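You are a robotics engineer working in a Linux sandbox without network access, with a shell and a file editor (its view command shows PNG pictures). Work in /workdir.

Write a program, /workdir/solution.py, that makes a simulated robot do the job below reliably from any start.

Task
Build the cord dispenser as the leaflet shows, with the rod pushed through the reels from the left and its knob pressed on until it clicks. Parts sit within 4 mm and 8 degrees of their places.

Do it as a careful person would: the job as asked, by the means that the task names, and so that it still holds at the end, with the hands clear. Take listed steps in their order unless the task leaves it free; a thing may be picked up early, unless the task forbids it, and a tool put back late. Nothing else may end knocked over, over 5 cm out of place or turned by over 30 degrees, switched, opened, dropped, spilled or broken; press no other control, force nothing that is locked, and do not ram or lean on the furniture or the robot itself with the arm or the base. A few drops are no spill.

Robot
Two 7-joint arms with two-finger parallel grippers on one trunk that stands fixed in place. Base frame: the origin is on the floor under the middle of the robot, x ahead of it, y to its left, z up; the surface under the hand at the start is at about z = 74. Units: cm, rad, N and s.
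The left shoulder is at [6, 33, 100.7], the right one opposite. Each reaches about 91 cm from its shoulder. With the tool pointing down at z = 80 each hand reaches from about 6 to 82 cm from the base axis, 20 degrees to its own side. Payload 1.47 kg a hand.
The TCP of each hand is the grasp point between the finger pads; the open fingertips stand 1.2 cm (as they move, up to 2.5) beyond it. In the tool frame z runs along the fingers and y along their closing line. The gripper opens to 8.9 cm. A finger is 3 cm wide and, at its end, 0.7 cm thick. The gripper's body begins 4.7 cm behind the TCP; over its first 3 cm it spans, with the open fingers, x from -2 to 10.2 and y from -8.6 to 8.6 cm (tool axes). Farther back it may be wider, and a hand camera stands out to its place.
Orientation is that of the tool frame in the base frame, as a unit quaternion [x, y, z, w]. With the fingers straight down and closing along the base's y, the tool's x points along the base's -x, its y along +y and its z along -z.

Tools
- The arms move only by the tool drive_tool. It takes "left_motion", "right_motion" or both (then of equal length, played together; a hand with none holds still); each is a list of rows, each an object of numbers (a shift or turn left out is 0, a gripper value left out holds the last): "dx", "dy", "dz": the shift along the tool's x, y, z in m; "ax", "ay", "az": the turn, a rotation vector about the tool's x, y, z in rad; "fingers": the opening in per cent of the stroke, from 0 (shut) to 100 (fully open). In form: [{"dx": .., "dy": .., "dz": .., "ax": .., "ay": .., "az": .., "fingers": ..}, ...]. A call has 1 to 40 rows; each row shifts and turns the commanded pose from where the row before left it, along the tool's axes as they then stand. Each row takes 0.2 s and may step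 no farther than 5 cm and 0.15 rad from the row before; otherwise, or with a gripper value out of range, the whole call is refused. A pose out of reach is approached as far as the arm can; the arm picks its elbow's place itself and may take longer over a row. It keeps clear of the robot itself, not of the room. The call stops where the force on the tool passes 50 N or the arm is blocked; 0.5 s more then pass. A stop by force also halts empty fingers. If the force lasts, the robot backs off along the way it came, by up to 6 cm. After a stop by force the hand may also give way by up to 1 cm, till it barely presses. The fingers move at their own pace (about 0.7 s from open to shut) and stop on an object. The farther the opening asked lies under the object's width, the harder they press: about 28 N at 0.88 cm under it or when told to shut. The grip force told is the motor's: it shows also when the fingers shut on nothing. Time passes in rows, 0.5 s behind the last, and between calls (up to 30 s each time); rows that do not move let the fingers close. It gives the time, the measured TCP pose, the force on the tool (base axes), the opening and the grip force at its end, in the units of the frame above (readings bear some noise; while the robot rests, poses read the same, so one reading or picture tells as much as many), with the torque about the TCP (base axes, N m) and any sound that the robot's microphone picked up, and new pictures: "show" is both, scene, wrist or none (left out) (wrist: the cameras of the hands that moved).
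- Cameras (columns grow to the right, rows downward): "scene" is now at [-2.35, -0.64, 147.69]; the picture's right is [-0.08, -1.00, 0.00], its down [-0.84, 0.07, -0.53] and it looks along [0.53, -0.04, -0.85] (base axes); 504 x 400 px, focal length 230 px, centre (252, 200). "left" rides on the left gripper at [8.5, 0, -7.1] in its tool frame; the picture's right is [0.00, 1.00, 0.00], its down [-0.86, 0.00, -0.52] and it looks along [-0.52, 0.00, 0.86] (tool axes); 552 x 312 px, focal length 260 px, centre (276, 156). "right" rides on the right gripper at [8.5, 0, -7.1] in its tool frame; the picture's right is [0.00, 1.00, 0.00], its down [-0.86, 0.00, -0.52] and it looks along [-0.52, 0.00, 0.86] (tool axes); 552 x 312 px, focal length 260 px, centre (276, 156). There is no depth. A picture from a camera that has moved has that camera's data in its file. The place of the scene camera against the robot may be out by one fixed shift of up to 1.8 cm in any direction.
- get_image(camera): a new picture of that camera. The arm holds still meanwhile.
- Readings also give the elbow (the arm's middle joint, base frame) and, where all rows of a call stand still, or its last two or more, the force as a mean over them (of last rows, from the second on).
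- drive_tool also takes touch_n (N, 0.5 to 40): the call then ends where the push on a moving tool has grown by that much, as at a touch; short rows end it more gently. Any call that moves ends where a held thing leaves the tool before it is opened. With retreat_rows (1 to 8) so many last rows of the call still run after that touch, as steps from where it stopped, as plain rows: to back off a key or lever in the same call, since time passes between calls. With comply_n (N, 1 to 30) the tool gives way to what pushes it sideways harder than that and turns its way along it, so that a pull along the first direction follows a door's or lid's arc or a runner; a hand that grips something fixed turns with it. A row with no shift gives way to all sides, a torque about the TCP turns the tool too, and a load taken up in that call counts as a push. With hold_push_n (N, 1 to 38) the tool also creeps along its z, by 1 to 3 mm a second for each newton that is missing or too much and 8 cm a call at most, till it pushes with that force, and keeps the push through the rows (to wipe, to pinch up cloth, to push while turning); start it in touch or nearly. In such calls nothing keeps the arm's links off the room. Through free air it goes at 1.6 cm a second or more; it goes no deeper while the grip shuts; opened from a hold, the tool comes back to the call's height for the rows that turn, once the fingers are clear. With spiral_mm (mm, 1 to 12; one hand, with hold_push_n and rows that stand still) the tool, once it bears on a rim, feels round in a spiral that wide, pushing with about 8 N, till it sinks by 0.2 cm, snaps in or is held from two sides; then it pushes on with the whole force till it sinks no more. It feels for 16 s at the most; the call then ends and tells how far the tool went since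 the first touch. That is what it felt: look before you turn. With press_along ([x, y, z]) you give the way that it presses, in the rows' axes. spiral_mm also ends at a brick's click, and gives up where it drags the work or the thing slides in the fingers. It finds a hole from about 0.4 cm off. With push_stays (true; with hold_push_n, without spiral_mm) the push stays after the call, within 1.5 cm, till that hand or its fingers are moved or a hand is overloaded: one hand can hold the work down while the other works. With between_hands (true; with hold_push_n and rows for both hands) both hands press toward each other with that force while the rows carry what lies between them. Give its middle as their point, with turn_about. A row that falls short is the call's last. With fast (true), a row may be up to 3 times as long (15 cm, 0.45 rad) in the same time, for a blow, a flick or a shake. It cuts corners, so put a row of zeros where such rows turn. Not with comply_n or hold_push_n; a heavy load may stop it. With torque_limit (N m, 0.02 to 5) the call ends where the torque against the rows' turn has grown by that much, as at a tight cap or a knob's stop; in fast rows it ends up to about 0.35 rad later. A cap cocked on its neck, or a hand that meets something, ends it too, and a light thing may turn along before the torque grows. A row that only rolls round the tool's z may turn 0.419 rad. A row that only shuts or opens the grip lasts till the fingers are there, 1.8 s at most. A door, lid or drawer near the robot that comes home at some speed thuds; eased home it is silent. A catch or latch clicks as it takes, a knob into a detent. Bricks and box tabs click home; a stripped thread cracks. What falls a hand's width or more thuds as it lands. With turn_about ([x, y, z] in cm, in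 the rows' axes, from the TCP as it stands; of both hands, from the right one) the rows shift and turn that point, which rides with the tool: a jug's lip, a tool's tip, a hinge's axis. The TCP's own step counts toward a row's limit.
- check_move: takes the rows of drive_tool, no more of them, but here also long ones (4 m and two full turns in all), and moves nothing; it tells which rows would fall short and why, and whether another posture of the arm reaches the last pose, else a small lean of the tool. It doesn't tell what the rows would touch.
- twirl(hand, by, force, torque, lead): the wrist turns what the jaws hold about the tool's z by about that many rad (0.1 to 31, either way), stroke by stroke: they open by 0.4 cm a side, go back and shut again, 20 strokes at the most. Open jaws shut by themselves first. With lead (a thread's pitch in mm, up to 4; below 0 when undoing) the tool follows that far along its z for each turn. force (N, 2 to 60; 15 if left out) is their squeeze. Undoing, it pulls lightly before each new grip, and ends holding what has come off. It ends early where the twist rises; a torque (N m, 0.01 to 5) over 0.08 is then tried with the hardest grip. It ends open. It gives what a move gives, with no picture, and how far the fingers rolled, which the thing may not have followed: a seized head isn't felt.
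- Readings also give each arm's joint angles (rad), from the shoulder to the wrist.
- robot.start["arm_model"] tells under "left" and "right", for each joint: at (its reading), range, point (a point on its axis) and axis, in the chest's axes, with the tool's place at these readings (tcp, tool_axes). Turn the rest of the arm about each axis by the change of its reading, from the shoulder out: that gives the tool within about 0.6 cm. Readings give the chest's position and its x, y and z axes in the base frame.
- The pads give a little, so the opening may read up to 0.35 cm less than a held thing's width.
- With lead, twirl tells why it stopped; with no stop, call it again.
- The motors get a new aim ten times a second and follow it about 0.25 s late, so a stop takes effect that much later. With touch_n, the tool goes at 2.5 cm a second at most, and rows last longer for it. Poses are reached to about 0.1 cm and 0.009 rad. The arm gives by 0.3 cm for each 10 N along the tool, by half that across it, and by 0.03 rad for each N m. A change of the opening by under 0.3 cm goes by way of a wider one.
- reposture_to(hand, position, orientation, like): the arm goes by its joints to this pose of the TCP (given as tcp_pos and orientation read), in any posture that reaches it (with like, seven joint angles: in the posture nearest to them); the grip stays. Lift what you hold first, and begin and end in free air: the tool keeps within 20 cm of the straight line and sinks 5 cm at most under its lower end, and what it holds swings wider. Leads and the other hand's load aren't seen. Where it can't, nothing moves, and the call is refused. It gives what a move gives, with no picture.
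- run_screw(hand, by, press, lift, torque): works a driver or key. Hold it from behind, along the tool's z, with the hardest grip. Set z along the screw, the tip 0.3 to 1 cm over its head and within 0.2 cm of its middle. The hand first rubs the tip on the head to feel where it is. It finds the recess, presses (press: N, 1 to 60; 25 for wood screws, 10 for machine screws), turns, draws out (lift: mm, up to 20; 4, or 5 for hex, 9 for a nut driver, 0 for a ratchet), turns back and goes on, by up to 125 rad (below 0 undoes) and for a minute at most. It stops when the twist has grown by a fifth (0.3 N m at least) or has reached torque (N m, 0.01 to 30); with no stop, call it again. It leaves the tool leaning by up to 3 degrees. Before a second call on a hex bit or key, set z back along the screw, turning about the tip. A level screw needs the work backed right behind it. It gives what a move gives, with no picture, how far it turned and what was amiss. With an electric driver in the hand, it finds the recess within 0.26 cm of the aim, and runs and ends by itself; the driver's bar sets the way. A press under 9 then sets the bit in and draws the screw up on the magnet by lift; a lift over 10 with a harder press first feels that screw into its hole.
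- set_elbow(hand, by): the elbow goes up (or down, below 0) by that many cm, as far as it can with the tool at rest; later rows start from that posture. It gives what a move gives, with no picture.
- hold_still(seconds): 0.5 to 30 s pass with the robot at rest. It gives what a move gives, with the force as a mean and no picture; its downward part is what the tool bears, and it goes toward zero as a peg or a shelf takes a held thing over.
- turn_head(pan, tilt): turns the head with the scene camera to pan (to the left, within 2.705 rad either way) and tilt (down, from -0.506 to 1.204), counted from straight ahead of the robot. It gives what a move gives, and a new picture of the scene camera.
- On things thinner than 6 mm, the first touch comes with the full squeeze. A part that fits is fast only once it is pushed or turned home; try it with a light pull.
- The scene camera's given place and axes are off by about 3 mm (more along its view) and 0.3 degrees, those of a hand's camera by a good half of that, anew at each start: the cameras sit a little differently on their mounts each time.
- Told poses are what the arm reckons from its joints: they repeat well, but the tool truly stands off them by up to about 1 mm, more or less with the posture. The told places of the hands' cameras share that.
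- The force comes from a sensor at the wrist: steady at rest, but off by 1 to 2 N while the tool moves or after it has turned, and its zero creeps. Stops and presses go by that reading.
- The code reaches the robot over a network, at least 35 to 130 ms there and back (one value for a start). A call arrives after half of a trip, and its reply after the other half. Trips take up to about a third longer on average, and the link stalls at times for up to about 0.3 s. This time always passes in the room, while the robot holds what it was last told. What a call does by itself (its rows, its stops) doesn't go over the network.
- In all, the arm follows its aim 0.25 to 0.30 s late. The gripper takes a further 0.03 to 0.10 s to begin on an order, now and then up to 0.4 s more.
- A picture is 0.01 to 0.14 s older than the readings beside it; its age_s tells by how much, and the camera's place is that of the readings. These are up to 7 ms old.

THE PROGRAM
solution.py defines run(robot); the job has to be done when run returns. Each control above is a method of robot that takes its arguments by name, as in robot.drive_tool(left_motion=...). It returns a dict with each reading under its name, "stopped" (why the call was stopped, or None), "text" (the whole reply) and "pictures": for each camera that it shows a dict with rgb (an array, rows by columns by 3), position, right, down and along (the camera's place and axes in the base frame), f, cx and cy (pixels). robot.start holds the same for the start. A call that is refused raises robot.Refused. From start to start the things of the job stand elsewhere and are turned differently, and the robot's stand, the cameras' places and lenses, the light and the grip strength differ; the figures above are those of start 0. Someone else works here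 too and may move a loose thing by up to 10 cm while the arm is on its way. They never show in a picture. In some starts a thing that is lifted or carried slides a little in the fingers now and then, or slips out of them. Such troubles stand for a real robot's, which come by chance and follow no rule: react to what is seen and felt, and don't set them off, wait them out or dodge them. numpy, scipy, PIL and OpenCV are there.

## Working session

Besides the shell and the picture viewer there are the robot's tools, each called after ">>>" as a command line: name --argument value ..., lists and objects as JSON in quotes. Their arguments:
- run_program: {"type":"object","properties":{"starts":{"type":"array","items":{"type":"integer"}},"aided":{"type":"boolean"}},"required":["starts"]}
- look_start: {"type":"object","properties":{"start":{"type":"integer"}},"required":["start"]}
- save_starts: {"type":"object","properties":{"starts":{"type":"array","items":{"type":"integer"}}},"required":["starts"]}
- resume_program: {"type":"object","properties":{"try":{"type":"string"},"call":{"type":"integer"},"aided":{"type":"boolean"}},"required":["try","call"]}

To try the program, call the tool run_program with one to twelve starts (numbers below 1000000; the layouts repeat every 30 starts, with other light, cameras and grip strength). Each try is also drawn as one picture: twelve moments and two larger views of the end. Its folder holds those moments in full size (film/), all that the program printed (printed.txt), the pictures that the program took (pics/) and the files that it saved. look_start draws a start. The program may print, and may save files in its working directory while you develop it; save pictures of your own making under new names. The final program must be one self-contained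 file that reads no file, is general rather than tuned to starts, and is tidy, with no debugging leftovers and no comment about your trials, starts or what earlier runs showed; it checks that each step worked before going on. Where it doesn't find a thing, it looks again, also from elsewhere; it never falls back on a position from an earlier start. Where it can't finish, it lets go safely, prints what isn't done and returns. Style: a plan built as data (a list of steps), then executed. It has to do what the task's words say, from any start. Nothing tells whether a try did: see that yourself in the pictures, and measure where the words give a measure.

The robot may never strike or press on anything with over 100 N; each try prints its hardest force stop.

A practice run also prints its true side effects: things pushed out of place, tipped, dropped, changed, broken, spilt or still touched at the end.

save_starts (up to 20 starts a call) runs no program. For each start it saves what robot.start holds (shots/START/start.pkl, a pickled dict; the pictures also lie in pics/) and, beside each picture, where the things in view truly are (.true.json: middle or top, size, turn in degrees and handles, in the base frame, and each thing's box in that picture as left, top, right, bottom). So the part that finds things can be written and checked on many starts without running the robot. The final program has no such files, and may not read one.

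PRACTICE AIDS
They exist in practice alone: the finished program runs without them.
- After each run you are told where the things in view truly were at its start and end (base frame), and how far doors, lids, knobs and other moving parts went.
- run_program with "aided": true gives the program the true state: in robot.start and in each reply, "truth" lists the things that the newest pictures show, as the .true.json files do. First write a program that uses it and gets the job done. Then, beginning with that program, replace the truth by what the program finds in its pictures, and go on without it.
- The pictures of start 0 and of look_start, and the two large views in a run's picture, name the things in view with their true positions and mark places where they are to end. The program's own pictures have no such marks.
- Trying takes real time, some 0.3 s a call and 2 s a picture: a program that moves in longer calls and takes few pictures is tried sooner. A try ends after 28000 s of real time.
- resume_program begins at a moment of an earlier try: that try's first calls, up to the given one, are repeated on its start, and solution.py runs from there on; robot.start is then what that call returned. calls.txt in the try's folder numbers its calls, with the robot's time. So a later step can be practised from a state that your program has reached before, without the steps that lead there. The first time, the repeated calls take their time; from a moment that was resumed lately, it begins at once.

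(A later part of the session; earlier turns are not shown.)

View /tmp/g.png

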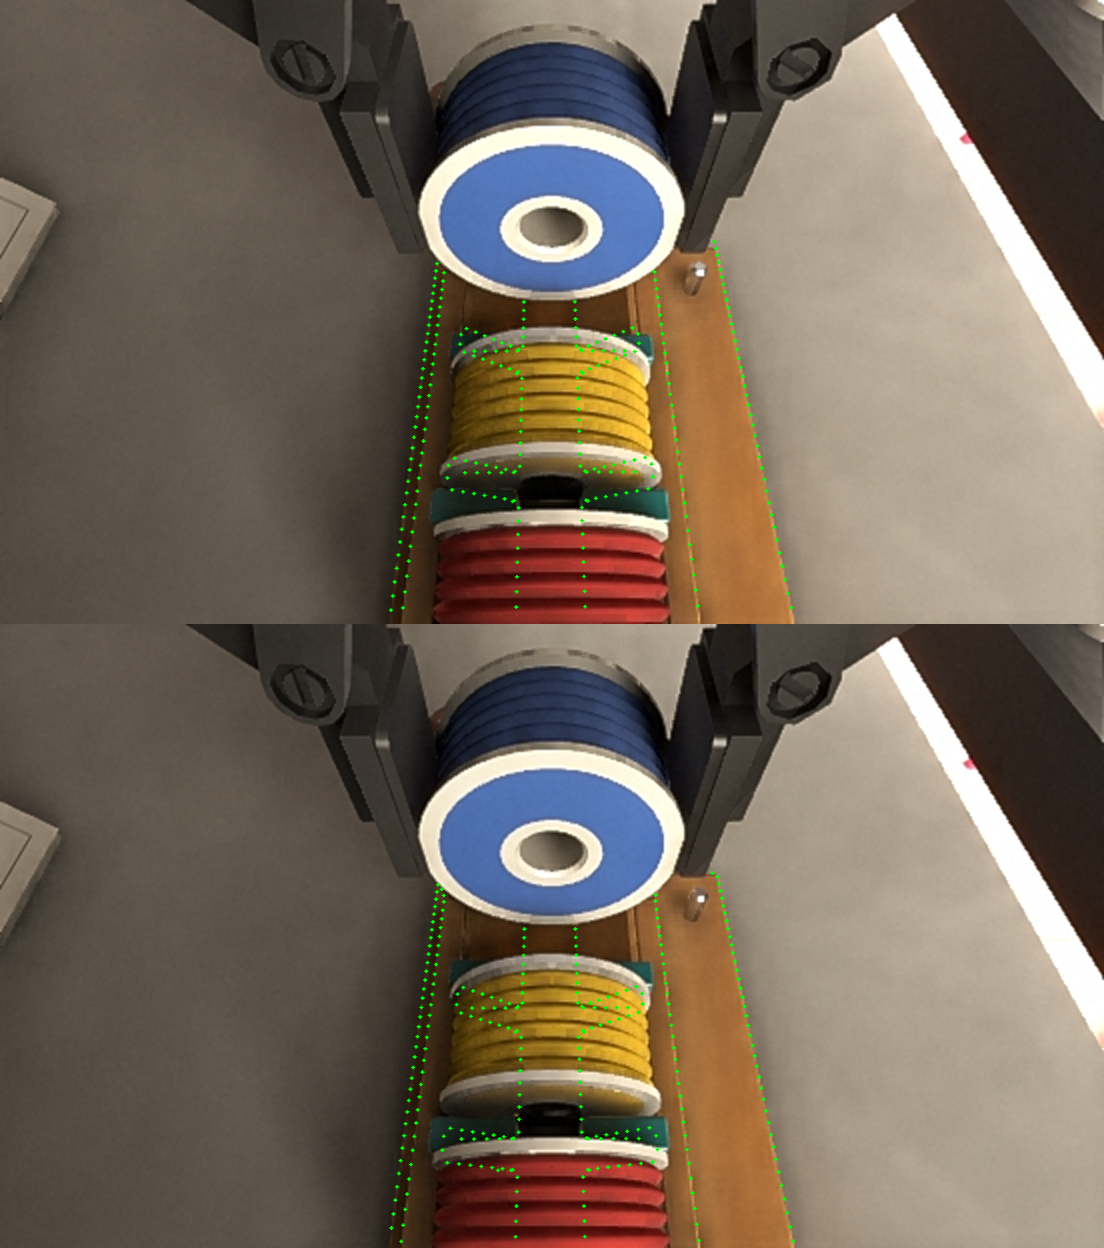

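```bash
cd /workdir; wc -l dev/src/*; cat dev/src/1_geometry.py dev/src/2_shapes.py dev/src/3_vision.py
```

```text
    96 dev/src/1_geometry.py
   197 dev/src/2_shapes.py
   398 dev/src/3_vision.py
   148 dev/src/4_arms.py
   202 dev/src/5_world.py
    56 dev/src/6_grips.py
   514 dev/src/7_hands.py
   395 dev/src/8_job.py
  2006 total
"""Builds the cord dispenser: base, dividers, reels, rod, knob and comb, in the leaflet's order.

Lengths are in cm and angles in rad. A pose is a 4 x 4 matrix. Parts are found by fitting their
shapes to the pictures of the hand cameras, which are first calibrated on their own fingers.
"""
import collections
import contextlib
import functools
import itertools

import cv2
import numpy as np
from scipy.spatial import ConvexHull
from scipy.spatial.transform import Rotation

PI = np.pi
TABLE = 74.0
TABLE_AREA = ((15.0, 95.0), (-60.0, 52.0))
X, Y, Z = np.eye(3)


class Trouble(Exception):
    """A step did not work out and has to be tried again."""


def first(pair):
    return pair[0]


# ---------------------------------------------------------------- poses

def unit(v):
    return np.asarray(v, float) / np.linalg.norm(v)


def pose(position=(0, 0, 0), axes=np.eye(3)):
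    out = np.eye(4)
    out[:3, :3], out[:3, 3] = axes, position
    return out


def shift(x=0.0, y=0.0, z=0.0):
    return pose((x, y, z))


def turn(axis, by=1.0):
    return pose(axes=cv2.Rodrigues(np.asarray(axis, float) * by)[0])


def inverse(a):
    return pose(-a[:3, :3].T @ a[:3, 3], a[:3, :3].T)


def apply(a, points):
    return np.asarray(points, float) @ a[:3, :3].T + a[:3, 3]


def turn_between(a, b):
    """The rotation vector, in the axes of a, that takes a to b."""
    return Rotation.from_matrix(a[:3, :3].T @ b[:3, :3]).as_rotvec()


def angle(a, b):
    return float(np.linalg.norm(turn_between(a, b)))


def gap(a, b):
    return float(np.linalg.norm(a[:3, 3] - b[:3, 3]))


def alike(a, b, distance, swing):
    return gap(a, b) < distance and angle(a, b) < swing


def heading(a):
    return float(np.arctan2(a[1, 0], a[0, 0]))


def wrap(yaw):
    return (yaw + PI) % (2 * PI) - PI


def blend(a, b, share):
    between = a @ turn(turn_between(a, b), share)
    return pose(a[:3, 3] + share * (b[:3, 3] - a[:3, 3]), between[:3, :3])


def frame(origin, z, x_hint):
    """The pose at origin with the given z axis and its x axis nearest to x_hint."""
    z = unit(z)
    y = unit(np.cross(z, x_hint))
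    return pose(origin, np.column_stack([np.cross(y, z), y, z]))


DOWN = turn(Y, PI)


# ---------------------------------------------------------------- shapes

class Block:
    """A convex solid."""

    def __init__(self, corners):
        self.corners = np.asarray(corners, float)
        planes = ConvexHull(self.corners).equations
        self.planes = planes[np.unique(planes.round(4) + 0.0, axis=0, return_index=True)[1]]
        self.middle = self.corners.mean(0)
        self.radius = np.linalg.norm(self.corners - self.middle, axis=1).max()

    def distance(self, points):
        return (points @ self.planes[:, :3].T + self.planes[:, 3]).max(1)

    def outside(self, points):
        """How far all the points lie beyond one face."""
        return (points @ self.planes[:, :3].T + self.planes[:, 3]).min(0).max()

    def edges(self):
        on = np.abs(self.corners @ self.planes[:, :3].T + self.planes[:, 3]) < 1e-3
        return [(self.corners[i], self.corners[j]) for i, j in itertools.combinations(range(len(on)), 2)
                if (on[i] & on[j]).sum() >= 2]

    def hides(self, points, eye, skin):
        start = points @ self.planes[:, :3].T + self.planes[:, 3] + skin
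        rate = (eye - points) @ self.planes[:, :3].T + 1e-12
        enter = np.where(rate < 0, -start / rate, 0).max(1)
        leave = np.where(rate > 0, -start / rate, 1).min(1)
        return np.maximum(enter, 0) < np.minimum(leave, 1)


def box(xs, ys, zs):
    return Block(list(itertools.product(xs, ys, zs)))


def both(half, middle=0.0):
    return middle - half, middle + half


def line(a, b, spacing=0.35):
    """Rows of point and tangent along a straight edge."""
    a, b = np.asarray(a, float), np.asarray(b, float)
    count = max(2, int(np.linalg.norm(b - a) / spacing))
    share = (np.arange(count)[:, None] + 0.5) / count
    return np.hstack([a + share * (b - a), np.tile(unit(b - a), (count, 1))])


def ring(radius, z, count=0, place=np.eye(4)):
    """Rows of point and tangent along a circle round the z axis of place."""
    count = count or max(14, int(radius * 20))
    t = np.arange(count) * 2 * PI / count
    c, s, zero = np.cos(t), np.sin(t), np.zeros(count)
    return np.hstack([apply(place, np.c_[radius * c, radius * s, zero + z]), np.c_[-s, c, zero] @ place[:3, :3].T])


class Shape:
    """Blocks with sharp edges, cones (z0, r0, z1, r1) round the z axis, and further visible edges.

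    paint holds the convex pieces that bear its colour, stances its poses on the table (the usual one first)
    and period the turn about its z after which it looks the same (0 if it is round).
    """

    def __init__(self, colour, blocks=(), cones=(), marks=(), paint=None, stances=(np.eye(4),), period=0.0):
        self.colour, self.cones, self.stances, self.period = colour, cones, stances, period
        edges = list(marks)
        for block in blocks:
            rows = np.vstack([line(a, b) for a, b in block.edges()])
            for other in blocks:
                if other is not block:
                    rows = rows[other.distance(rows[:, :3]) > 0.01]
            edges.append(rows)
        self.edges = np.vstack(edges)
        self.blocks = list(blocks) + [Block(np.vstack([ring(r0, z0, 16), ring(r1, z1, 16)])[:, :3])
                                      for z0, r0, z1, r1 in cones]
        self.corners = np.vstack([block.corners for block in self.blocks])
        self.middle = (self.corners.min(0) + self.corners.max(0)) / 2
        self.radius = np.linalg.norm(self.corners - self.middle, axis=1).max()
        self.paint = paint or [block.corners for block in self.blocks]
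        self.painted = ConvexHull(np.vstack(self.paint)).area / 4
        self.paint_middle = np.vstack(self.paint).mean(0)
        rim = self.edges[self.edges[:, 2] < np.vstack(self.paint)[:, 2].max() + 0.2][::4, :3]
        self.paint_probes = np.vstack([self.paint_middle, 0.8 * rim + 0.2 * self.paint_middle])

    def settled(self, place):
        """The pose at the height at which the shape rests on the table, if it is turned as in one of its stances."""
        for stance in self.stances:
            if abs(stance[2, 2] - place[2, 2]) < 0.05 and abs(TABLE + stance[2, 3] - place[2, 3]) < 0.35:
                return shift(z=TABLE + stance[2, 3] - place[2, 3]) @ place
        return place

    def laid(self, attitude, spot):
        """The pose with this attitude at which the shape touches the table, its middle over the spot."""
        x, y = spot - apply(attitude, self.middle)[:2]
        return shift(x, y, TABLE - apply(attitude, self.corners)[:, 2].min()) @ attitude

    def outline(self, eye):
        """All edges, with the cones' contours as seen from eye."""
        rows = [self.edges]
        away = max(np.hypot(eye[0], eye[1]), 1e-6)
        toward = np.array([eye[0], eye[1], 0]) / away
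        for z0, r0, z1, r1 in self.cones:
            cos = (r0 + (r1 - r0) * (eye[2] - z0) / (z1 - z0)) / away
            if abs(cos) < 1:
                for side in (1, -1):
                    out = cos * toward + side * np.sqrt(1 - cos * cos) * np.cross(Z, toward)
                    rows.append(line(z0 * Z + r0 * out, z1 * Z + r1 * out, 0.25))
        return np.vstack(rows)


# The base's x points to its right, y to its back and z up from the table.
AXLE_Y, AXLE_Z = 1.15, 4.9
BEVEL_Z, FLOOR_Z, WALL_X, WALL_Z, RAIL_Y, RAIL_Z = 1.4, 1.6, 7.0, 6.2, 3.7, 3.3
SLOT_X, BAY_X, PIN_X, PIN_Y = 2.15, 4.27, 6.4, -4.25
REEL_R, REEL_W, REEL_Z = 2.8, 3.0, 4.6
ROD_LENGTH, KNOB_R, KNOB_LENGTH = 15.6, 1.1, 2.2
ALONG_AXLE = shift(0, AXLE_Y, AXLE_Z) @ turn(Y, PI / 2)
UPRIGHT = np.eye(4)


def base_shape():
    blocks, marks = [box(both(8.5), both(5.65), (0.15, BEVEL_Z))], []
    for s in (1, -1):
        blocks.append(box((6 * s, WALL_X * s), both(RAIL_Y, AXLE_Y), (BEVEL_Z, WALL_Z)))
        blocks.append(box(both(6), (AXLE_Y + 2.9 * s, AXLE_Y + RAIL_Y * s), (BEVEL_Z, RAIL_Z)))
        for span in ((-6, -SLOT_X - 0.44), both(SLOT_X - 0.44), (SLOT_X + 0.44, 6)):
            blocks.append(Block([(x, AXLE_Y + y * s, z) for x in span
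                                 for y, z in ((0.97, 1.48), (2.9, 1.48), (2.9, RAIL_Z))]))
        marks += [ring(0.54, 6 * s, place=ALONG_AXLE), ring(0.68, WALL_X * s, place=ALONG_AXLE)]
    return Shape("wood", blocks, marks=marks, period=2 * PI)


def divider_shape():
    spans = (((-2.85, -0.8), 3.7), ((-0.8, 0.8), 2.3), ((0.8, 2.85), 3.7))
    return Shape("teal", [box(both(0.4), ys, (0, top)) for ys, top in spans],
                 stances=[UPRIGHT, shift(z=0.4) @ turn(Y, PI / 2)], period=PI)


def comb_shape():
    teeth = [box((a * s, b * s), both(0.8), (2, 3)) for a, b in ((0.3, 3.95), (4.55, 5.5)) for s in (1, -1)]
    holes = [ring(0.34, z, place=shift(PIN_X * s)) for s in (1, -1) for z in (0, 2)]
    return Shape("teal", [box(both(7.4), both(0.8), (0, 2))] + teeth, marks=holes,
                 stances=[UPRIGHT, shift(z=0.8) @ turn(X, PI / 2)], period=PI)


def reel_shape(colour):
    half, inner = REEL_W / 2, REEL_W / 2 - 0.23
    faces = [ring(r, z) for r in (REEL_R, 2.4, 1.1, 0.76) for z in both(half)]
    faces += [ring(r, z) for r in (REEL_R, 2.6) for z in both(inner)]
    cones = [(-half, REEL_R, -inner, REEL_R), (-inner, 2.6, inner, 2.6), (inner, REEL_R, half, REEL_R)]
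    paint = [np.vstack([ring(2.5, z, 16) for z in both(half - 0.1)])[:, :3]]
    return Shape(colour, cones=cones, marks=faces, paint=paint, stances=[shift(z=half)])


def knob_shape(cones, marks, stances, radius=KNOB_R, length=KNOB_LENGTH, bevel=0.35):
    """The knob and the rod's head have their open face at z = 0 and their closed end below it."""
    own = [(-length, radius - 0.28, bevel - length, radius), (bevel - length, radius, 0, radius)]
    rims = [ring(radius - 0.28, -length), ring(radius, bevel - length), ring(radius, 0)]
    return Shape("brown", cones=own + cones, marks=rims + marks, paint=[np.vstack(rims)[:, :3]], stances=stances)


def leaflet_print():
    """Points on the leaflet's leaning sheet, and for each whether a strongly coloured drawing covers it."""
    drawings = (((-19, -11), (16.5, 21)), ((-7.5, -2.5), (17.5, 22.5)), ((2, 7.5), (19.2, 22.5)),
                ((-14.7, -12.6), (4.8, 7)), ((-12.6, -10.4), (11.4, 13.4)), ((-7.2, -1), (4.9, 7.3)),
                ((1.3, 9.2), (4.3, 9.2)), ((11, 19.5), (3.6, 9.2)))
    grid = list(itertools.product(np.arange(-22, 23, 1.7), np.arange(0.5, 24, 1.7)))
    drawn = [any(a < u < b and c < v < d for (a, b), (c, d) in drawings) for u, v in grid]
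    return apply(shift(0, -9.15, 0.68) @ turn(X, 1.05), [(u, v, 0) for u, v in grid]), np.array(drawn)


def leaflet_shape():
    section = ((-10.3, 0), (-10.3, 1), (4.8, 27.5), (6.5, 27.5), (10, 0))
    return Shape("print", [Block([(x, y, z) for x in both(22) for y, z in section])], period=2 * PI)


SHAPES = {
    "base": base_shape(),
    "red reel": reel_shape("red"),
    "yellow reel": reel_shape("yellow"),
    "blue reel": reel_shape("blue"),
    "yellow case": Shape("yellow", [box(both(3.8), both(2.3), (0, 1.7))], period=PI),
    "green case": Shape("green", [box(both(3.8), both(2.3), (0, 1.7))], period=PI),
    "comb": comb_shape(),
    "rest": Shape("brown", [box(both(7.5), both(5.5), (0, 0.8))], period=2 * PI),
    "first divider": divider_shape(),
    "second divider": divider_shape(),
    "rod": knob_shape([(0, 0.49, ROD_LENGTH - 0.7, 0.49), (ROD_LENGTH - 0.7, 0.49, ROD_LENGTH, 0.18)],
                      [ring(0.18, ROD_LENGTH, 8)], [shift(z=KNOB_R) @ turn(Y, PI / 2 + 0.04)]),
    "knob": knob_shape([], [ring(0.52, 0)], [DOWN, shift(z=KNOB_R) @ turn(Y, PI / 2)]),
    "leaflet": leaflet_shape(),
}
ROD_HEAD = knob_shape([], [], [], radius=1.07, length=2.15, bevel=0.3)
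ON_REST = {"first divider": shift(3.5, -2.27, 0.8), "second divider": shift(-3.5, -2.27, 0.8),
           "rod": shift(-7.9, 3.7, 2.7) @ turn(Y, PI / 2)}


# ---------------------------------------------------------------- pictures

CAMERA_MOUNT = pose((8.5, 0, -7.056), Rotation.from_rotvec((-0.4258, -0.4258, 1.5277)).as_matrix())

# Hue range in degrees and the saturation from which a pixel counts half.
COLOURS = {"wood": (22, 38, 0.28), "brown": (8, 34, 0.24), "red": (-18, 10, 0.36), "yellow": (38, 60, 0.45),
           "green": (105, 155, 0.28), "teal": (163, 203, 0.24), "blue": (208, 240, 0.28), "print": (-30, 330, 0.36),
           "dark brown": (10, 25, 0.24)}

ON_TABLE = np.array([3, 3, 0.05, 0.003, 0.003, 0.5])
LOOSE = np.array([1, 1, 1, 0.25, 0.25, 0.25])
IN_FINGERS = np.array([0.6, 0.03, 0.6, 0.012, 0.2, 0.012])
UNTURNED = np.array([0.6, 0.03, 0.6, 0.001, 0.001, 0.001])
ON_AXLE = np.array([0.5, 0.1, 0.05, 0.002, 0.002, 0.002])
AT_REST = np.array([0.03, 0.03, 0.03, 0.012, 0.012, 0.012])


def fingertip(opening):
    """How far the fingertips stand beyond the TCP."""
    return float(np.interp(opening, (0, 1.8, 3.6, 5.3, 6.2, 7.1, 8, 8.9), (2.45, 2.5, 2.43, 2.24, 2.06, 1.83, 1.55, 1.2)))


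@functools.cache
def finger_blocks(opening):
    tip, half, blocks = fingertip(opening), opening / 2, []
    for s in (1, -1):
        blocks.append(box(both(1.5), (half * s, (half + 0.75) * s), (tip - 5.2, tip)))
        blocks.append(box(both(0.9), (half * s + 0.1 * s, (half + 1.4) * s), (tip - 5.5, tip - 2.3)))
        blocks.append(Block([(x, y * s, z) for x in both(1.9) for y, z in (
            (half + 0.3, tip - 4.9), (half + 1.9, tip - 4.9), (half + 4.1, tip - 7), (half + 4.1, -10), (0.3, -10))]))
    return blocks


class View:
    """A picture with its camera's pose and the solids (pose, blocks) that stand in front of things."""

    def __init__(self, picture, camera, screens=()):
        self.rgb = np.asarray(picture["rgb"])
        self.camera, self.screens = camera, list(screens)
        self.focal, self.centre = picture["f"], np.array([picture["cx"], picture["cy"]]) - 0.5
        self.height, self.width = self.rgb.shape[:2]
        self.smooth = cv2.GaussianBlur(self.rgb.astype(np.float32), (0, 0), 0.6)
        self.open = self.uncovered(self.screens)
        top, low = self.smooth.max(2), self.smooth.min(2)
        grey = self.smooth[(top - low < 0.35 * top) & (top > 45) & (top < 245) & self.open]
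        if len(grey) < 500:
            grey = np.full((1, 3), 128.0)
        self.level = float(np.median(grey))
        tint = np.median(grey / grey.mean(1, keepdims=True), axis=0).astype(np.float32)
        self.hsv = cv2.cvtColor(self.smooth / tint, cv2.COLOR_RGB2HSV)
        self.masks = {}

    @property
    def eye(self):
        return self.camera[:3, 3]

    def project(self, points):
        local = (points - self.eye) @ self.camera[:3, :3]
        return local[:, :2] / np.maximum(local[:, 2:], 0.5) * self.focal + self.centre
< truncated lines 364-426 >
...rgmax(1) + 1
        rows = np.arange(len(slope))
        a, b, c = (slope[rows, best + k] for k in (-1, 0, 1))
        offsets = steps[best] + 0.5 * np.clip(0.5 * (a - c) / np.minimum(a - 2 * b + c, -1e-6), -1, 1)
        return offsets, peak[rows, best - 1] * np.clip((b - 2.5) / 9, 0, 1)


def hidden(points, eye, solids, skin):
    out = np.zeros(len(points), bool)
    for place, blocks in solids:
        back = inverse(place)
        local, local_eye = apply(back, points), apply(back, eye)
        for block in blocks:
            out |= block.hides(local, local_eye, skin)
    return out


def visible_edges(shape, place, view, others):
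    """Rows of point and tangent, in the shape's frame, of the edges that the view shows."""
    rows = shape.outline(apply(inverse(place), view.eye))
    points = apply(place, rows[:, :3])
    keep = view.within(view.project(points)) & ((points - view.eye) @ view.camera[:3, 2] > 2)
    rows, points = rows[keep], points[keep]
    return rows[~(hidden(points, view.eye, [(place, shape.blocks)], 0.05)
                  | hidden(points, view.eye, list(others) + view.screens, -0.03))]


def edge_matches(rows, place, view, reach):
    """For each edge point: the matching pixel, the normal there, the misfit and the strength of the edge."""
    points = apply(place, rows[:, :3])
    pixels = view.project(points)
    along = view.project(points + 0.01 * rows[:, 3:] @ place[:3, :3].T) - pixels
    normals = along[:, ::-1] * (-1, 1) / (np.linalg.norm(along, axis=1, keepdims=True) + 1e-12)
    nearness = max(1.0, 17 / np.linalg.norm(points.mean(0) - view.eye))
    offsets, strength = view.edge_offsets(pixels, normals, reach * nearness)
    return pixels + offsets[:, None] * normals, normals, offsets / nearness, strength


def refine(shape, place, views, spread, axes=np.eye(3), others=(), reaches=(5, 3, 2, 1.5), anchor=None):
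    """Moves the shape onto the views' edges. spread tells how far it may shift and turn along axes from anchor."""
    anchor = place if anchor is None else anchor
    for reach in reaches:
        matches = []
        for view in views:
            rows = visible_edges(shape, place, view, others)
            if len(rows) > 5:
                matches.append((view, rows[:, :3]) + edge_matches(rows, place, view, reach))
        for _ in range(3):
            middle = apply(place, shape.middle)
            drift = np.r_[(middle - apply(anchor, shape.middle)) @ axes,
                          anchor[:3, :3] @ turn_between(anchor, place) @ axes]
            normal, gradient = np.diag(spread ** -2.0), drift / spread ** 2
            if not shape.period:
                normal[3:, 3:] += 1e6 * np.outer(place[:3, 2] @ axes, place[:3, 2] @ axes)
            for view, local, targets, normals, _, strength in matches:
                points = apply(place, local)
                seen = (points - view.eye) @ view.camera[:3, :3]
                residual = ((view.project(points) - targets) * normals).sum(1)
                push = np.c_[normals, -(normals * seen[:, :2]).sum(1) / seen[:, 2]] * view.focal / seen[:, 2:]
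                push = push @ view.camera[:3, :3].T
                jacobian = np.hstack([push @ axes, np.cross(points - middle, push) @ axes])
                weight = strength / (1 + (residual / max(0.5, reach / 3)) ** 2) * min(1, 60 / len(points)) / 0.3
                normal = normal + jacobian.T @ (jacobian * weight[:, None])
                gradient = gradient + jacobian.T @ (weight * residual)
            step = -np.linalg.solve(normal, gradient)
            place = pose(middle + axes @ step[:3]) @ turn(axes @ step[3:]) @ pose(-middle) @ place
    return place


def agreement(shape, place, view, others=(), trust=0.0):
    """From 0 to 1: how well edges and colour in the view bear the shape out. None if too little of it shows.

    trust is the least that the colour counts for.
    """
    rows = visible_edges(shape, place, view, others)
    if len(rows) < 0.12 * len(shape.edges):
        return None
    _, _, offsets, strength = edge_matches(rows, place, view, 3)
    edges = np.mean(strength / (1 + offsets ** 4))
    probes = apply(place, shape.paint_probes)
    in_front = [(p, [b for b in blocks if hidden(probes, view.eye, [(p, [b])], 0.05).any()]) for p, blocks in others]
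    painted = (view.draw(place, shape.paint) > 0) & view.open
    area = painted & view.uncovered(in_front)
    if area.sum() < max(25, 0.2 * painted.sum()):
        return None
    return float(edges * np.clip(view.mask(shape.colour)[area].mean() / 0.55, trust, 1))


def gleam_swing(view, place, axis):
    """The turn of the rod, about its head and this axis, at which the gleam on its shaft runs straight along it."""
    along, across = np.meshgrid(np.arange(0.5, 14.5, 0.2), np.arange(-0.65, 0.66, 0.1), indexing="ij")
    images, head, found = (view.smooth.mean(2), np.float32(view.open)), place[:3, 3], [(0.4, 0.0)]
    for swing in np.arange(-0.6, 0.6, 0.005):
        shaft = apply(turn(axis, swing), place[:3, 2])
        points = head + np.outer(along, shaft) + np.outer(across, unit(np.cross(shaft, view.eye - head)))
        pixels = view.project(points).reshape(*along.shape, 2).astype(np.float32)
        grey, seen = (cv2.remap(image, pixels, None, cv2.INTER_LINEAR) for image in images)
        slopes = (np.tanh(np.diff(grey) * 18 / view.level) * seen.min(1, keepdims=True)).mean(0)
        ridge = 2 * np.linalg.norm(slopes[slopes > 0]) * np.linalg.norm(slopes[slopes < 0])
        found.append((ridge - 0.3 * abs(swing), swing))
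    return max(found)[1]


class Patches:
    """The patches of a colour in a view that none of the given solids explains."""

    def __init__(self, view, colour, solids, scale):
        free = view.open & view.uncovered(solids)
        mask = view.mask(colour) * free
        self.view, self.scale = view, scale
        self.evidence = cv2.resize(np.where(free, mask, 0.3).astype(np.float32), None, fx=scale, fy=scale,
                                   interpolation=cv2.INTER_AREA)
        _, _, stats, centres = cv2.connectedComponentsWithStats((mask > 0.5).astype(np.uint8))
        self.areas, self.centres = stats[1:, cv2.CC_STAT_AREA], centres[1:]

    def sized_like(self, shape):
        """The middles of the patches over the table, those nearest to the shape's size first."""
        found = []
        for area, centre in zip(self.areas, self.centres):
            spot = self.view.on_level(centre, TABLE + 1.5)
            share = area / self.view.scale_at(spot) ** 2 / shape.painted
            if 0.1 < share < 12 and all(a < v < b for v, (a, b) in zip(spot, TABLE_AREA)):
                found.append((abs(np.log(share)), centre))
        return [centre for _, centre in sorted(found, key=first)]

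    def vote(self, shape, place, reach):
        """Slides the shape's outline by up to reach cm: the best score and the pixel of the paint's middle there."""
        middle = apply(place, shape.paint_middle)
        pixel, inside = self.view.project(middle[None])[0], self.view.draw(place, shape.paint, self.scale)
        if inside.sum() < 6:
            return -1.0, pixel
        x, y, w, h = cv2.boundingRect(inside)
        rim, reach = max(2, int(0.12 * np.sqrt(inside.sum()))), int(reach * self.view.scale_at(middle) * self.scale) + 1
        inside = np.pad(inside[y:y + h, x:x + w], rim)
        band = cv2.dilate(inside, np.ones((2 * rim + 1,) * 2, np.uint8)) - inside
        template = (inside / inside.sum() - 0.6 * band / band.sum()).astype(np.float32)
        pad = reach + rim
        window = cv2.copyMakeBorder(self.evidence, *[pad] * 4, cv2.BORDER_CONSTANT)[y:y + h + 2 * pad, x:x + w + 2 * pad]
        _, score, _, best = cv2.minMaxLoc(cv2.matchTemplate(window, template, cv2.TM_CCORR))
        return score, pixel + (np.array(best) - reach) / self.scale


def centred(shape, attitude, point):
    """The pose with this attitude that has the middle of the shape's paint at the point."""
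    return pose(point - apply(attitude, shape.paint_middle)) @ attitude


def distinct(shape, scored, keep):
    """The best poses, of which no two are alike."""
    chosen = []
    for _, place in sorted(scored, key=first, reverse=True):
        if len(chosen) == keep:
            break
        swings = [angle(place, p) if shape.period else np.linalg.norm(place[:3, 2] - p[:3, 2]) for p in chosen]
        if all(gap(place, p) > 2 or swing > 0.45 for p, swing in zip(chosen, swings)):
            chosen.append(place)
    return chosen


def standing_poses(shape, view, others):
    """Rough poses of a shape in its usual stance on the table."""
    patches, stance = Patches(view, shape.colour, others, 0.5 if shape.radius > 5 else 1.0), shape.stances[0]
    height, found = TABLE + apply(stance, shape.paint_middle)[2], []
    for centre, yaw in itertools.product(patches.sized_like(shape)[:5], np.arange(0, shape.period or 0.1, PI / 18)):
        place = centred(shape, turn(Z, yaw) @ stance, view.on_level(centre, height))
        score, pixel = patches.vote(shape, place, min(0.6 * shape.radius, 5))
        if score > 0.15:
            found.append((score, centred(shape, place, view.on_level(pixel, height))))
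    return distinct(shape, found, 4)


def crossing(views, pixels):
    """The point nearest to the rays through one pixel of each view, and how far they miss it."""
    across = [np.eye(3) - np.outer(ray, ray) for ray in map(View.ray, views, pixels)]
    point = np.linalg.solve(sum(across) + 1e-9 * np.eye(3), sum(a @ view.eye for a, view in zip(across, views)))
    return point, np.linalg.norm(across[0] @ (point - views[0].eye))


@functools.cache
def attitudes(shape):
    """Turns of a shape that cover all its looks."""
    count = 110 if shape.period else int(17 * max(3, shape.radius) ** 2)
    turns = []
    for k in range(count):
        tipped = turn(Z, k * PI * (3 - np.sqrt(5))) @ turn(Y, np.arccos(1 - (2 * k + 1) / count))
        turns += [tipped @ turn(Z, roll) for roll in np.arange(0, shape.period or 0.1, PI / 9)]
    return turns


def tumbled_poses(shape, views, lookalikes):
    """Rough poses of a shape in any attitude, from the patches of its colour that two views share."""
    colour = "dark brown" if shape.colour == "brown" else shape.colour
    patches = [Patches(view, colour, lookalikes, 0.5 if shape.radius > 3 and shape.painted > 8 else 1.0) for view in views]

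    def by_colour(place, reach):
        scores, pixels = zip(*[patch.vote(shape, place, reach) for patch in patches])
        point, miss = crossing(views, pixels)
        return np.mean(scores) - 0.2 * miss, centred(shape, place, point)

    def by_edges(score, place):
        for view in views:
            _, _, offsets, strength = edge_matches(shape.outline(apply(inverse(place), view.eye))[::2], place, view, 4)
            score += 0.5 * np.mean(strength / (1 + (offsets / 3) ** 2))
        return score, place

    def wriggled(place):
        best = by_edges(*by_colour(place, 0.4))
        for step, axis in itertools.product((0.16, -0.16, 0.07, -0.07), (X, Y, Z)):
            tried = centred(shape, turn(axis, step) @ best[1], apply(best[1], shape.paint_middle))
            best = max(best, by_edges(*by_colour(tried, 0.4)), key=first)
        return best

    points, found = [], []
    for pixels in sorted_pairs(*[patch.sized_like(shape)[:6] for patch in patches]):
        point, miss = crossing(views, pixels)
        if (miss < 0.5 + 0.1 * shape.radius and TABLE - 1 < point[2] < TABLE + 11
                and all(np.linalg.norm(point - other) > 2 for other in points)):
            points.append(point)
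    for point in points[:3]:
        places = [centred(shape, attitude, point) for attitude in attitudes(shape)]
        votes = [by_colour(place, 0.3 * np.sqrt(shape.painted)) for place in places
                 if -1.5 < apply(place, shape.corners)[:, 2].min() - TABLE and apply(place, shape.middle)[2] < TABLE + 11]
        least = max(0.1, 0.7 * max(map(first, votes), default=0))
        found += [by_edges(*vote) for vote in votes if vote[0] > least]
    return distinct(shape, [wriggled(place) for place in distinct(shape, found, 16)], 12)


def sorted_pairs(some, others):
    """All pairs from two lists, those from their beginnings first."""
    return [(a, b) for _, a, b in sorted(((i + j, a, b) for i, a in enumerate(some) for j, b in enumerate(others)), key=first)]


def find_leaflet(views, others):
    """The pose, facing the robot, at which the leaflet's drawings best explain the leftover colour, or None."""
    points, drawn = leaflet_print()
    masks = [cv2.GaussianBlur(view.mask("print"), (0, 0), 1.5) * view.uncovered(others) for view in views]

    def best_of(xs, ys, yaws):
        spots, found = np.array([(x, y, TABLE) for x in xs for y in ys]), []
        for yaw in yaws:
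            placed, votes = (spots[:, None] + apply(turn(Z, yaw), points)).reshape(-1, 3), 0
            for view, mask in zip(views, masks):
                pixels = view.project(placed).astype(np.float32).reshape(len(spots), -1, 2)
                seen, coloured = (cv2.remap(np.float32(image), pixels, None, cv2.INTER_NEAREST)
                                  for image in (view.open, mask * view.open))
                votes = votes + np.where(drawn, coloured - 0.2 * seen, -0.4 * coloured).sum(1)
            found.append((votes.max(), *spots[votes.argmax(), :2], yaw))
        return max(found)

    _, x, y, yaw = best_of(np.arange(56, 100, 2), np.arange(-26, 28, 2), np.arange(-0.4, 0.41, 0.1) - PI / 2)
    nearby = np.linspace(-1, 1, 7)
    votes, x, y, yaw = best_of(x + 1.5 * nearby, y + 1.5 * nearby, yaw + 0.08 * nearby)
    return shift(x, y, TABLE) @ turn(Z, yaw) if votes > 7 else None


def finger_edges(opening):
    """The edges that the fingers show against the background."""
    half, tip, rows = opening / 2, fingertip(opening) - 0.15, []
    for s in (1, -1):
        rows += [line((1.5, (half + 0.25) * s, tip), (1.5, (half + 0.68) * s, tip), 0.09),
                 line((1.5, (half + 0.765) * s, tip - 0.15), (1.5, (half + 0.765) * s, tip - 2), 0.13),
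                 line((1.1, half * s, tip), (-1.2, half * s, tip), 0.16),
                 line((-1.443, half * s, tip - 0.3), (-1.443, half * s, tip - 2.8), 0.17),
                 line((0.8, (half + 1.386) * s, tip - 2.6), (0.8, (half + 1.386) * s, tip - 4.4), 0.15)]
    return np.vstack(rows)


def camera_on_fingers(pictures, opening):
    """The camera's true pose in the tool frame, from pictures of the open fingers."""
    fingers = Shape(None, cones=[(-9, 0.1, -8.9, 0.1)], marks=[finger_edges(opening)], period=PI)
    fingers.middle = CAMERA_MOUNT[:3, 3]
    views = [View(picture, CAMERA_MOUNT) for picture in pictures]
    place = refine(fingers, UPRIGHT, views, np.array([0.4, 0.4, 0.4, 0.003, 0.003, 0.003]),
                   reaches=(12, 9, 6, 4, 3, 2, 1.5))
    return inverse(place) @ CAMERA_MOUNT
```

```bash
cd /workdir; cat dev/src/5_world.py; cat dev/off.py; cat dev/sub.py; cat dev/build.sh
```

```text
# ---------------------------------------------------------------- what stands where

EXACT, SURE, PLAUSIBLE, GONE = 0.7, 0.58, 0.45, 0.3
WALL_GAP = 8.0
OVER_BASE = box(both(8), both(5.2), (FLOOR_Z, 12))


def separation(first, second):
    """A lower bound of the distance between two lists of solids (pose, blocks); below 0 where they overlap."""
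    least = 5.0
    for (place_a, blocks_a), (place_b, blocks_b) in itertools.product(first, second):
        b_in_a, a_in_b = inverse(place_a) @ place_b, inverse(place_b) @ place_a
        middles = apply(b_in_a, [b.middle for b in blocks_b])
        radii = np.array([b.radius for b in blocks_b])
        for a in blocks_a:
            for k in np.flatnonzero(a.distance(middles) - radii < least):
                least = min(least, max(a.outside(apply(b_in_a, blocks_b[k].corners)),
                                       blocks_b[k].outside(apply(a_in_b, a.corners))))
    return least


def corners_of(solids):
    return np.vstack([apply(place, block.corners) for place, blocks in solids for block in blocks])


def lowest(solids):
    return corners_of(solids)[:, 2].min()


def mean_of(scores):
    scores = [score for score in scores if score is not None]
    return float(np.mean(scores)) if scores else None


class World:
    """Each known thing with its holder (None for the table, another thing's name or an arm) and its pose there."""

    def __init__(self, body):
        self.body, self.things = body, {name: ("rest", local) for name, local in ON_REST.items()}
        self.wall, self.front = max(arm.tool[1, 3] for arm in body.arms) + 14, 40.0
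        self.fallen, self.last_seen = set(), {}

    def holder(self, name):
        return self.things[name][0] if name in self.things else "unknown"

    def place(self, name):
        if name not in self.things:
            raise Trouble(f"the {name} is not where it was")
        holder, local = self.things[name]
        return local if holder is None else (holder.tool if isinstance(holder, Arm) else self.place(holder)) @ local

    def put(self, name, place, holder=None):
        anchor = UPRIGHT if holder is None else holder.tool if isinstance(holder, Arm) else self.place(holder)
        self.things[name] = (holder, inverse(anchor) @ place)

    def set_down(self, name, place):
        """Notes a part that lies on the table, or on the base and then turned as near to its seat as its looks allow."""
        if name != "base" and self.known("base"):
            base = self.place("base")
            if separation([(place, SHAPES[name].blocks)], [(base, [OVER_BASE])]) < 0:
                seat = base @ PARTS[name].seat
                return self.put(name, min((place @ same for same in PARTS[name].likenesses), key=lambda p: angle(p, seat)), "base")
        return self.put(name, SHAPES[name].settled(place))

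    def forget(self, name):
        """Drops a thing's place. If it did not stand on the table, it may now lie in any attitude."""
        if self.holder(name) is not None:
            self.fallen.add(name)
        self.last_seen[name] = self.place(name)
        del self.things[name]

    def load(self, holder):
        """What a thing or an arm carries, with the poses there."""
        return {name: local for name, (carrier, local) in self.things.items() if carrier == holder}

    def known(self, name):
        holder = self.holder(name)
        return holder is None or isinstance(holder, Arm) or (holder != "unknown" and self.known(holder))

    def solids(self, without=()):
        return [(self.place(name), SHAPES[name].blocks) for name in self.things
                if self.known(name) and name not in without and self.holder(name) not in without]

    def view(self, arm, picture):
        other = self.body.other(arm)
        screens = [(arm.tool, finger_blocks(arm.opening)), (other.tool, hand_blocks(other.opening))]
        return View(picture, arm.tool @ arm.mount, screens)

    def room(self, solids, without=()):
        """How far these solids stay from the wall and from all other things."""
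        return min(self.wall - corners_of(solids)[:, 1].max(), separation(solids, self.solids(without)))

    def fit(self, name, guess, views, spread=ON_TABLE, axes=np.eye(3), reaches=(5, 3, 2, 1.5)):
        """Fits a thing to the views from a guess: its score, None where it is out of sight, and its pose.

        Seen from the side, the gleam on the held rod's shaft outshines its outline, so that only its head counts.
        """
        held, load = isinstance(self.holder(name), Arm), self.load(name)
        shape = ROD_HEAD if held and name == "rod" else SHAPES[name]
        near = [(p, blocks) for p, blocks in self.solids([name]) if gap(p, guess) < 30]
        carried = [(guess @ local, SHAPES[part].blocks) for part, local in load.items()]
        place = refine(shape, guess, views, spread, axes, near + carried, reaches)
        group = [(shape, place)] + [(SHAPES[part], place @ local) for part, local in load.items()]
        trust = 0.9 if held and name != "rod" else 0.0
        own, *others = [mean_of(agreement(s, p, view, near + [(q, t.blocks) for t, q in group if q is not p], trust)
                                for view in views) for s, p in group]
        support = mean_of(others)
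        return (own if own is None or support is None else 0.6 * own + 0.4 * support), place

    def climb(self, name, view, best):
        """Fits a thing of the table from guesses round its best pose so far, as long as that gives a better one."""
        while True:
            start = best
            for x, y in itertools.product((-0.7, 0, 0.7), repeat=2):
                guess = shift(x, y) @ SHAPES[name].settled(start[1])
                score, place = self.fit(name, guess, [view], reaches=(8, 5, 3, 2, 1.5))
                if (score or 0) > best[0] + 0.04:
                    best = (score, place)
            if best is start:
                return best

    def nearby(self, name, view):
        """Fits a thing of the table at its known place, or a little off it."""
        best = self.fit(name, SHAPES[name].settled(self.place(name)), [view])
        return best if best[0] is None or best[0] > EXACT else self.climb(name, view, best)

    def search(self, name, view):
        """The best pose of a thing that stands on the table in this view, near its known place if it has one."""
        shape, best = SHAPES[name], (0.0, None)
        for guess in standing_poses(shape, view, self.solids([name])):
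            if not self.known(name) or gap(guess, self.place(name)) < 14:
                score, place = self.fit(name, guess, [view])
                if (score or 0) > best[0] and view.shows(shape, place) > 0.6:
                    best = (score, place)
        return self.climb(name, view, best) if best[0] > GONE else best

    def locate(self, name, views, hints):
        """The best pose of a thing in any attitude in two views, with its score; hints are poses worth trying."""
        shape, fits = SHAPES[name], [(0.0, None)]
        lookalikes = [(self.place(other), SHAPES[other].blocks) for other in self.things if self.known(other) and (
            name == "base" if other == "rest" else SHAPES[other].colour in (shape.colour, "print"))]
        for guess in hints + tumbled_poses(shape, views, lookalikes):
            score, place = self.fit(name, guess, views, LOOSE, reaches=(6, 4, 3, 2, 1.5))
            solid = [(place, shape.blocks)]
            height = lowest(solid) - TABLE
            floating = min(height, separation(solid, self.solids([name]))) if height > 0.4 else 0
            fits.append(((score or 0) - 0.3 * max(0, -height - 0.2, floating - 0.4), place))
        return max(fits, key=first)

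    def follow(self, name, view, least=0.6):
        """Confirms a thing of the table at its place, or finds it elsewhere, or forgets it. True if it was seen."""
        score, place = None, None
        if self.known(name) and view.shows(SHAPES[name], self.place(name)) > least:
            score, place = self.nearby(name, view)
        if (score or 0) < SURE and (name == "base" or name not in self.fallen):
            found, elsewhere = self.search(name, view)
            if found > max(SURE - 0.1 * (name == "base" and view.eye[2] > TABLE + 28), (score or 0) + 0.05):
                score, place = found, elsewhere
        if score is not None and score > PLAUSIBLE:
            self.put(name, place)
            return True
        if score is not None and score < GONE:
            self.forget(name)
        return False

    def follow_all(self, view):
        """Follows all that stands on the table and gives the names of what was seen."""
        return [name for name in SHAPES if name != "leaflet" and self.holder(name) in (None, "unknown")
                and self.follow(name, view)]

    def widen_bounds(self):
        """The table reaches at least as far as what stands on it, and the wall is some way beyond."""
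        if self.known("rest"):
            corners = corners_of(self.solids(["leaflet", *self.fallen]))
            self.wall, self.front = max(self.wall, corners[:, 1].max() + WALL_GAP), min(self.front, corners[:, 0].min())

    def observe(self, view):
        seen = self.follow_all(view)
        if "rest" in seen:
            self.widen_bounds()
        return seen

    def confirm(self, views):
        """Drops what these views don't bear out, such as a drawing taken for a part, and seeks it anew in them."""
        seen = [name for view in views for name in self.follow_all(view)]
        for name in self.load(None):
            if name not in seen + ["leaflet"]:
                self.forget(name)
                for view in views:
                    self.follow(name, view)
        self.widen_bounds()

    def open_spots(self, name, near, wanted):
        """Points of the table well away from its edges: first those with the wanted room round them, near a point."""
        spots = np.array([(x, y, TABLE + 0.7) for x in np.arange(self.front + 6, 70, 3)
                          for y in np.arange(-36, self.wall - 19, 3)])
        room = np.min([block.distance(apply(inverse(place), spots))
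                       for place, blocks in self.solids([name]) for block in blocks], axis=0)
        cost = 0.15 * np.linalg.norm(spots[:, :2] - near[:2], axis=1) - np.minimum(room, wanted)
        return spots[cost.argsort(), :2]
import sys, pickle, json, glob, types, time
exec(''.join(open(f).read() for f in sorted(glob.glob('/workdir/dev/src/*.py'))))
np.set_printoptions(precision=2, suppress=True, linewidth=200)
NM = {'base': 'dispenser base', 'red reel': 'red cord reel', 'yellow reel': 'yellow cord reel', 'blue reel': 'blue cord reel', 'comb': 'cord comb',
       'rest': 'parts rest', 'knob': 'rod knob', 'rod': 'reel rod', 'first divider': 'divider', 'second divider': 'divider', 'leaflet': 'leaflet',
       'yellow case': 'yellow sample case', 'green case': 'green sample case'}
@functools.cache
def raws(run): return pickle.load(open(glob.glob(f'/workdir/runs/{run}*/views.pkl')[0], 'rb'))
def load(run, n):
    r = raws(run)[n - 1]; job = Job(types.SimpleNamespace(start=pickle.load(open('/workdir/shots/0/start.pkl', 'rb'))))
    arms = {a.name: a for a in job.body.arms}
    for a in job.body.arms:
        a.tool, a.opening = r['arms'][a.name]; a.aim = a.tool
        ms = [x['mount'] for x in raws(run)[:n + 1] if x['arm'] == a.name]
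        if ms: a.mount = ms[-1]
    job.world.things = {k: (arms.get(h, h), l) for k, (h, l) in r['things'].items()}
    job.world.wall = r.get('wall', 45); job.grip = {k: Grip(*g) for k, g in r.get('grip', {}).items()}
    job.truth = r['truth']
    return job, job.world.view(arms[r['arm']], r['picture']), arms[r['arm']]
def err(job, name, place):
    ts = [t for t in job.truth if t['name'] == NM.get(name)]
    return min((apply(place, SHAPES[name].middle) - t['centre'] for t in ts), key=np.linalg.norm) if ts else None
def overlay(v, items, k=3, crop=None, others=()):
    im = cv2.resize(v.rgb, None, fx=k, fy=k, interpolation=cv2.INTER_CUBIC)
    for name, p in items:
        rows = visible_edges(SHAPES[name], p, v, [(q, SHAPES[o].blocks) for o, q in items if o != name] + list(others))
        for x, y in (v.project(apply(p, rows[:, :3])) + 0.5) * k: cv2.circle(im, (int(x * 8), int(y * 8)), 10, (0, 255, 0), -1, cv2.LINE_AA, 3)
    if crop is not None:
        c = (v.project(crop[0][None])[0] * k).astype(int); r = int(crop[1] * k); im = np.pad(im, ((r, r), (r, r), (0, 0)))[c[1]:c[1] + 2 * r, c[0]:c[0] + 2 * r]
    return np.ascontiguousarray(im[::-1, ::-1, ::-1])
def sub(f, a, b, n=1):
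    f = f if '/' in f else [x for x in __import__('glob').glob('/workdir/dev/src/*.py') if f in x][0]
    s = open(f).read(); assert s.count(a) >= 1, (f, a); assert n != 1 or s.count(a) == 1, ('many', f, a); open(f, 'w').write(s.replace(a, b))
def between(f, a, b, new):
    f = [x for x in __import__('glob').glob('/workdir/dev/src/*.py') if f in x][0]
    s = open(f).read(); i = s.index(a); j = s.index(b, i) if b else len(s); open(f, 'w').write(s[:i] + new + s[j:])
#!/bin/bash
# build.sh [extra files...]
cd /workdir && cat dev/src/*.py "$@" > solution.py && python -c "import ast;ast.parse(open('/workdir/solution.py').read())" && wc -l solution.py
```

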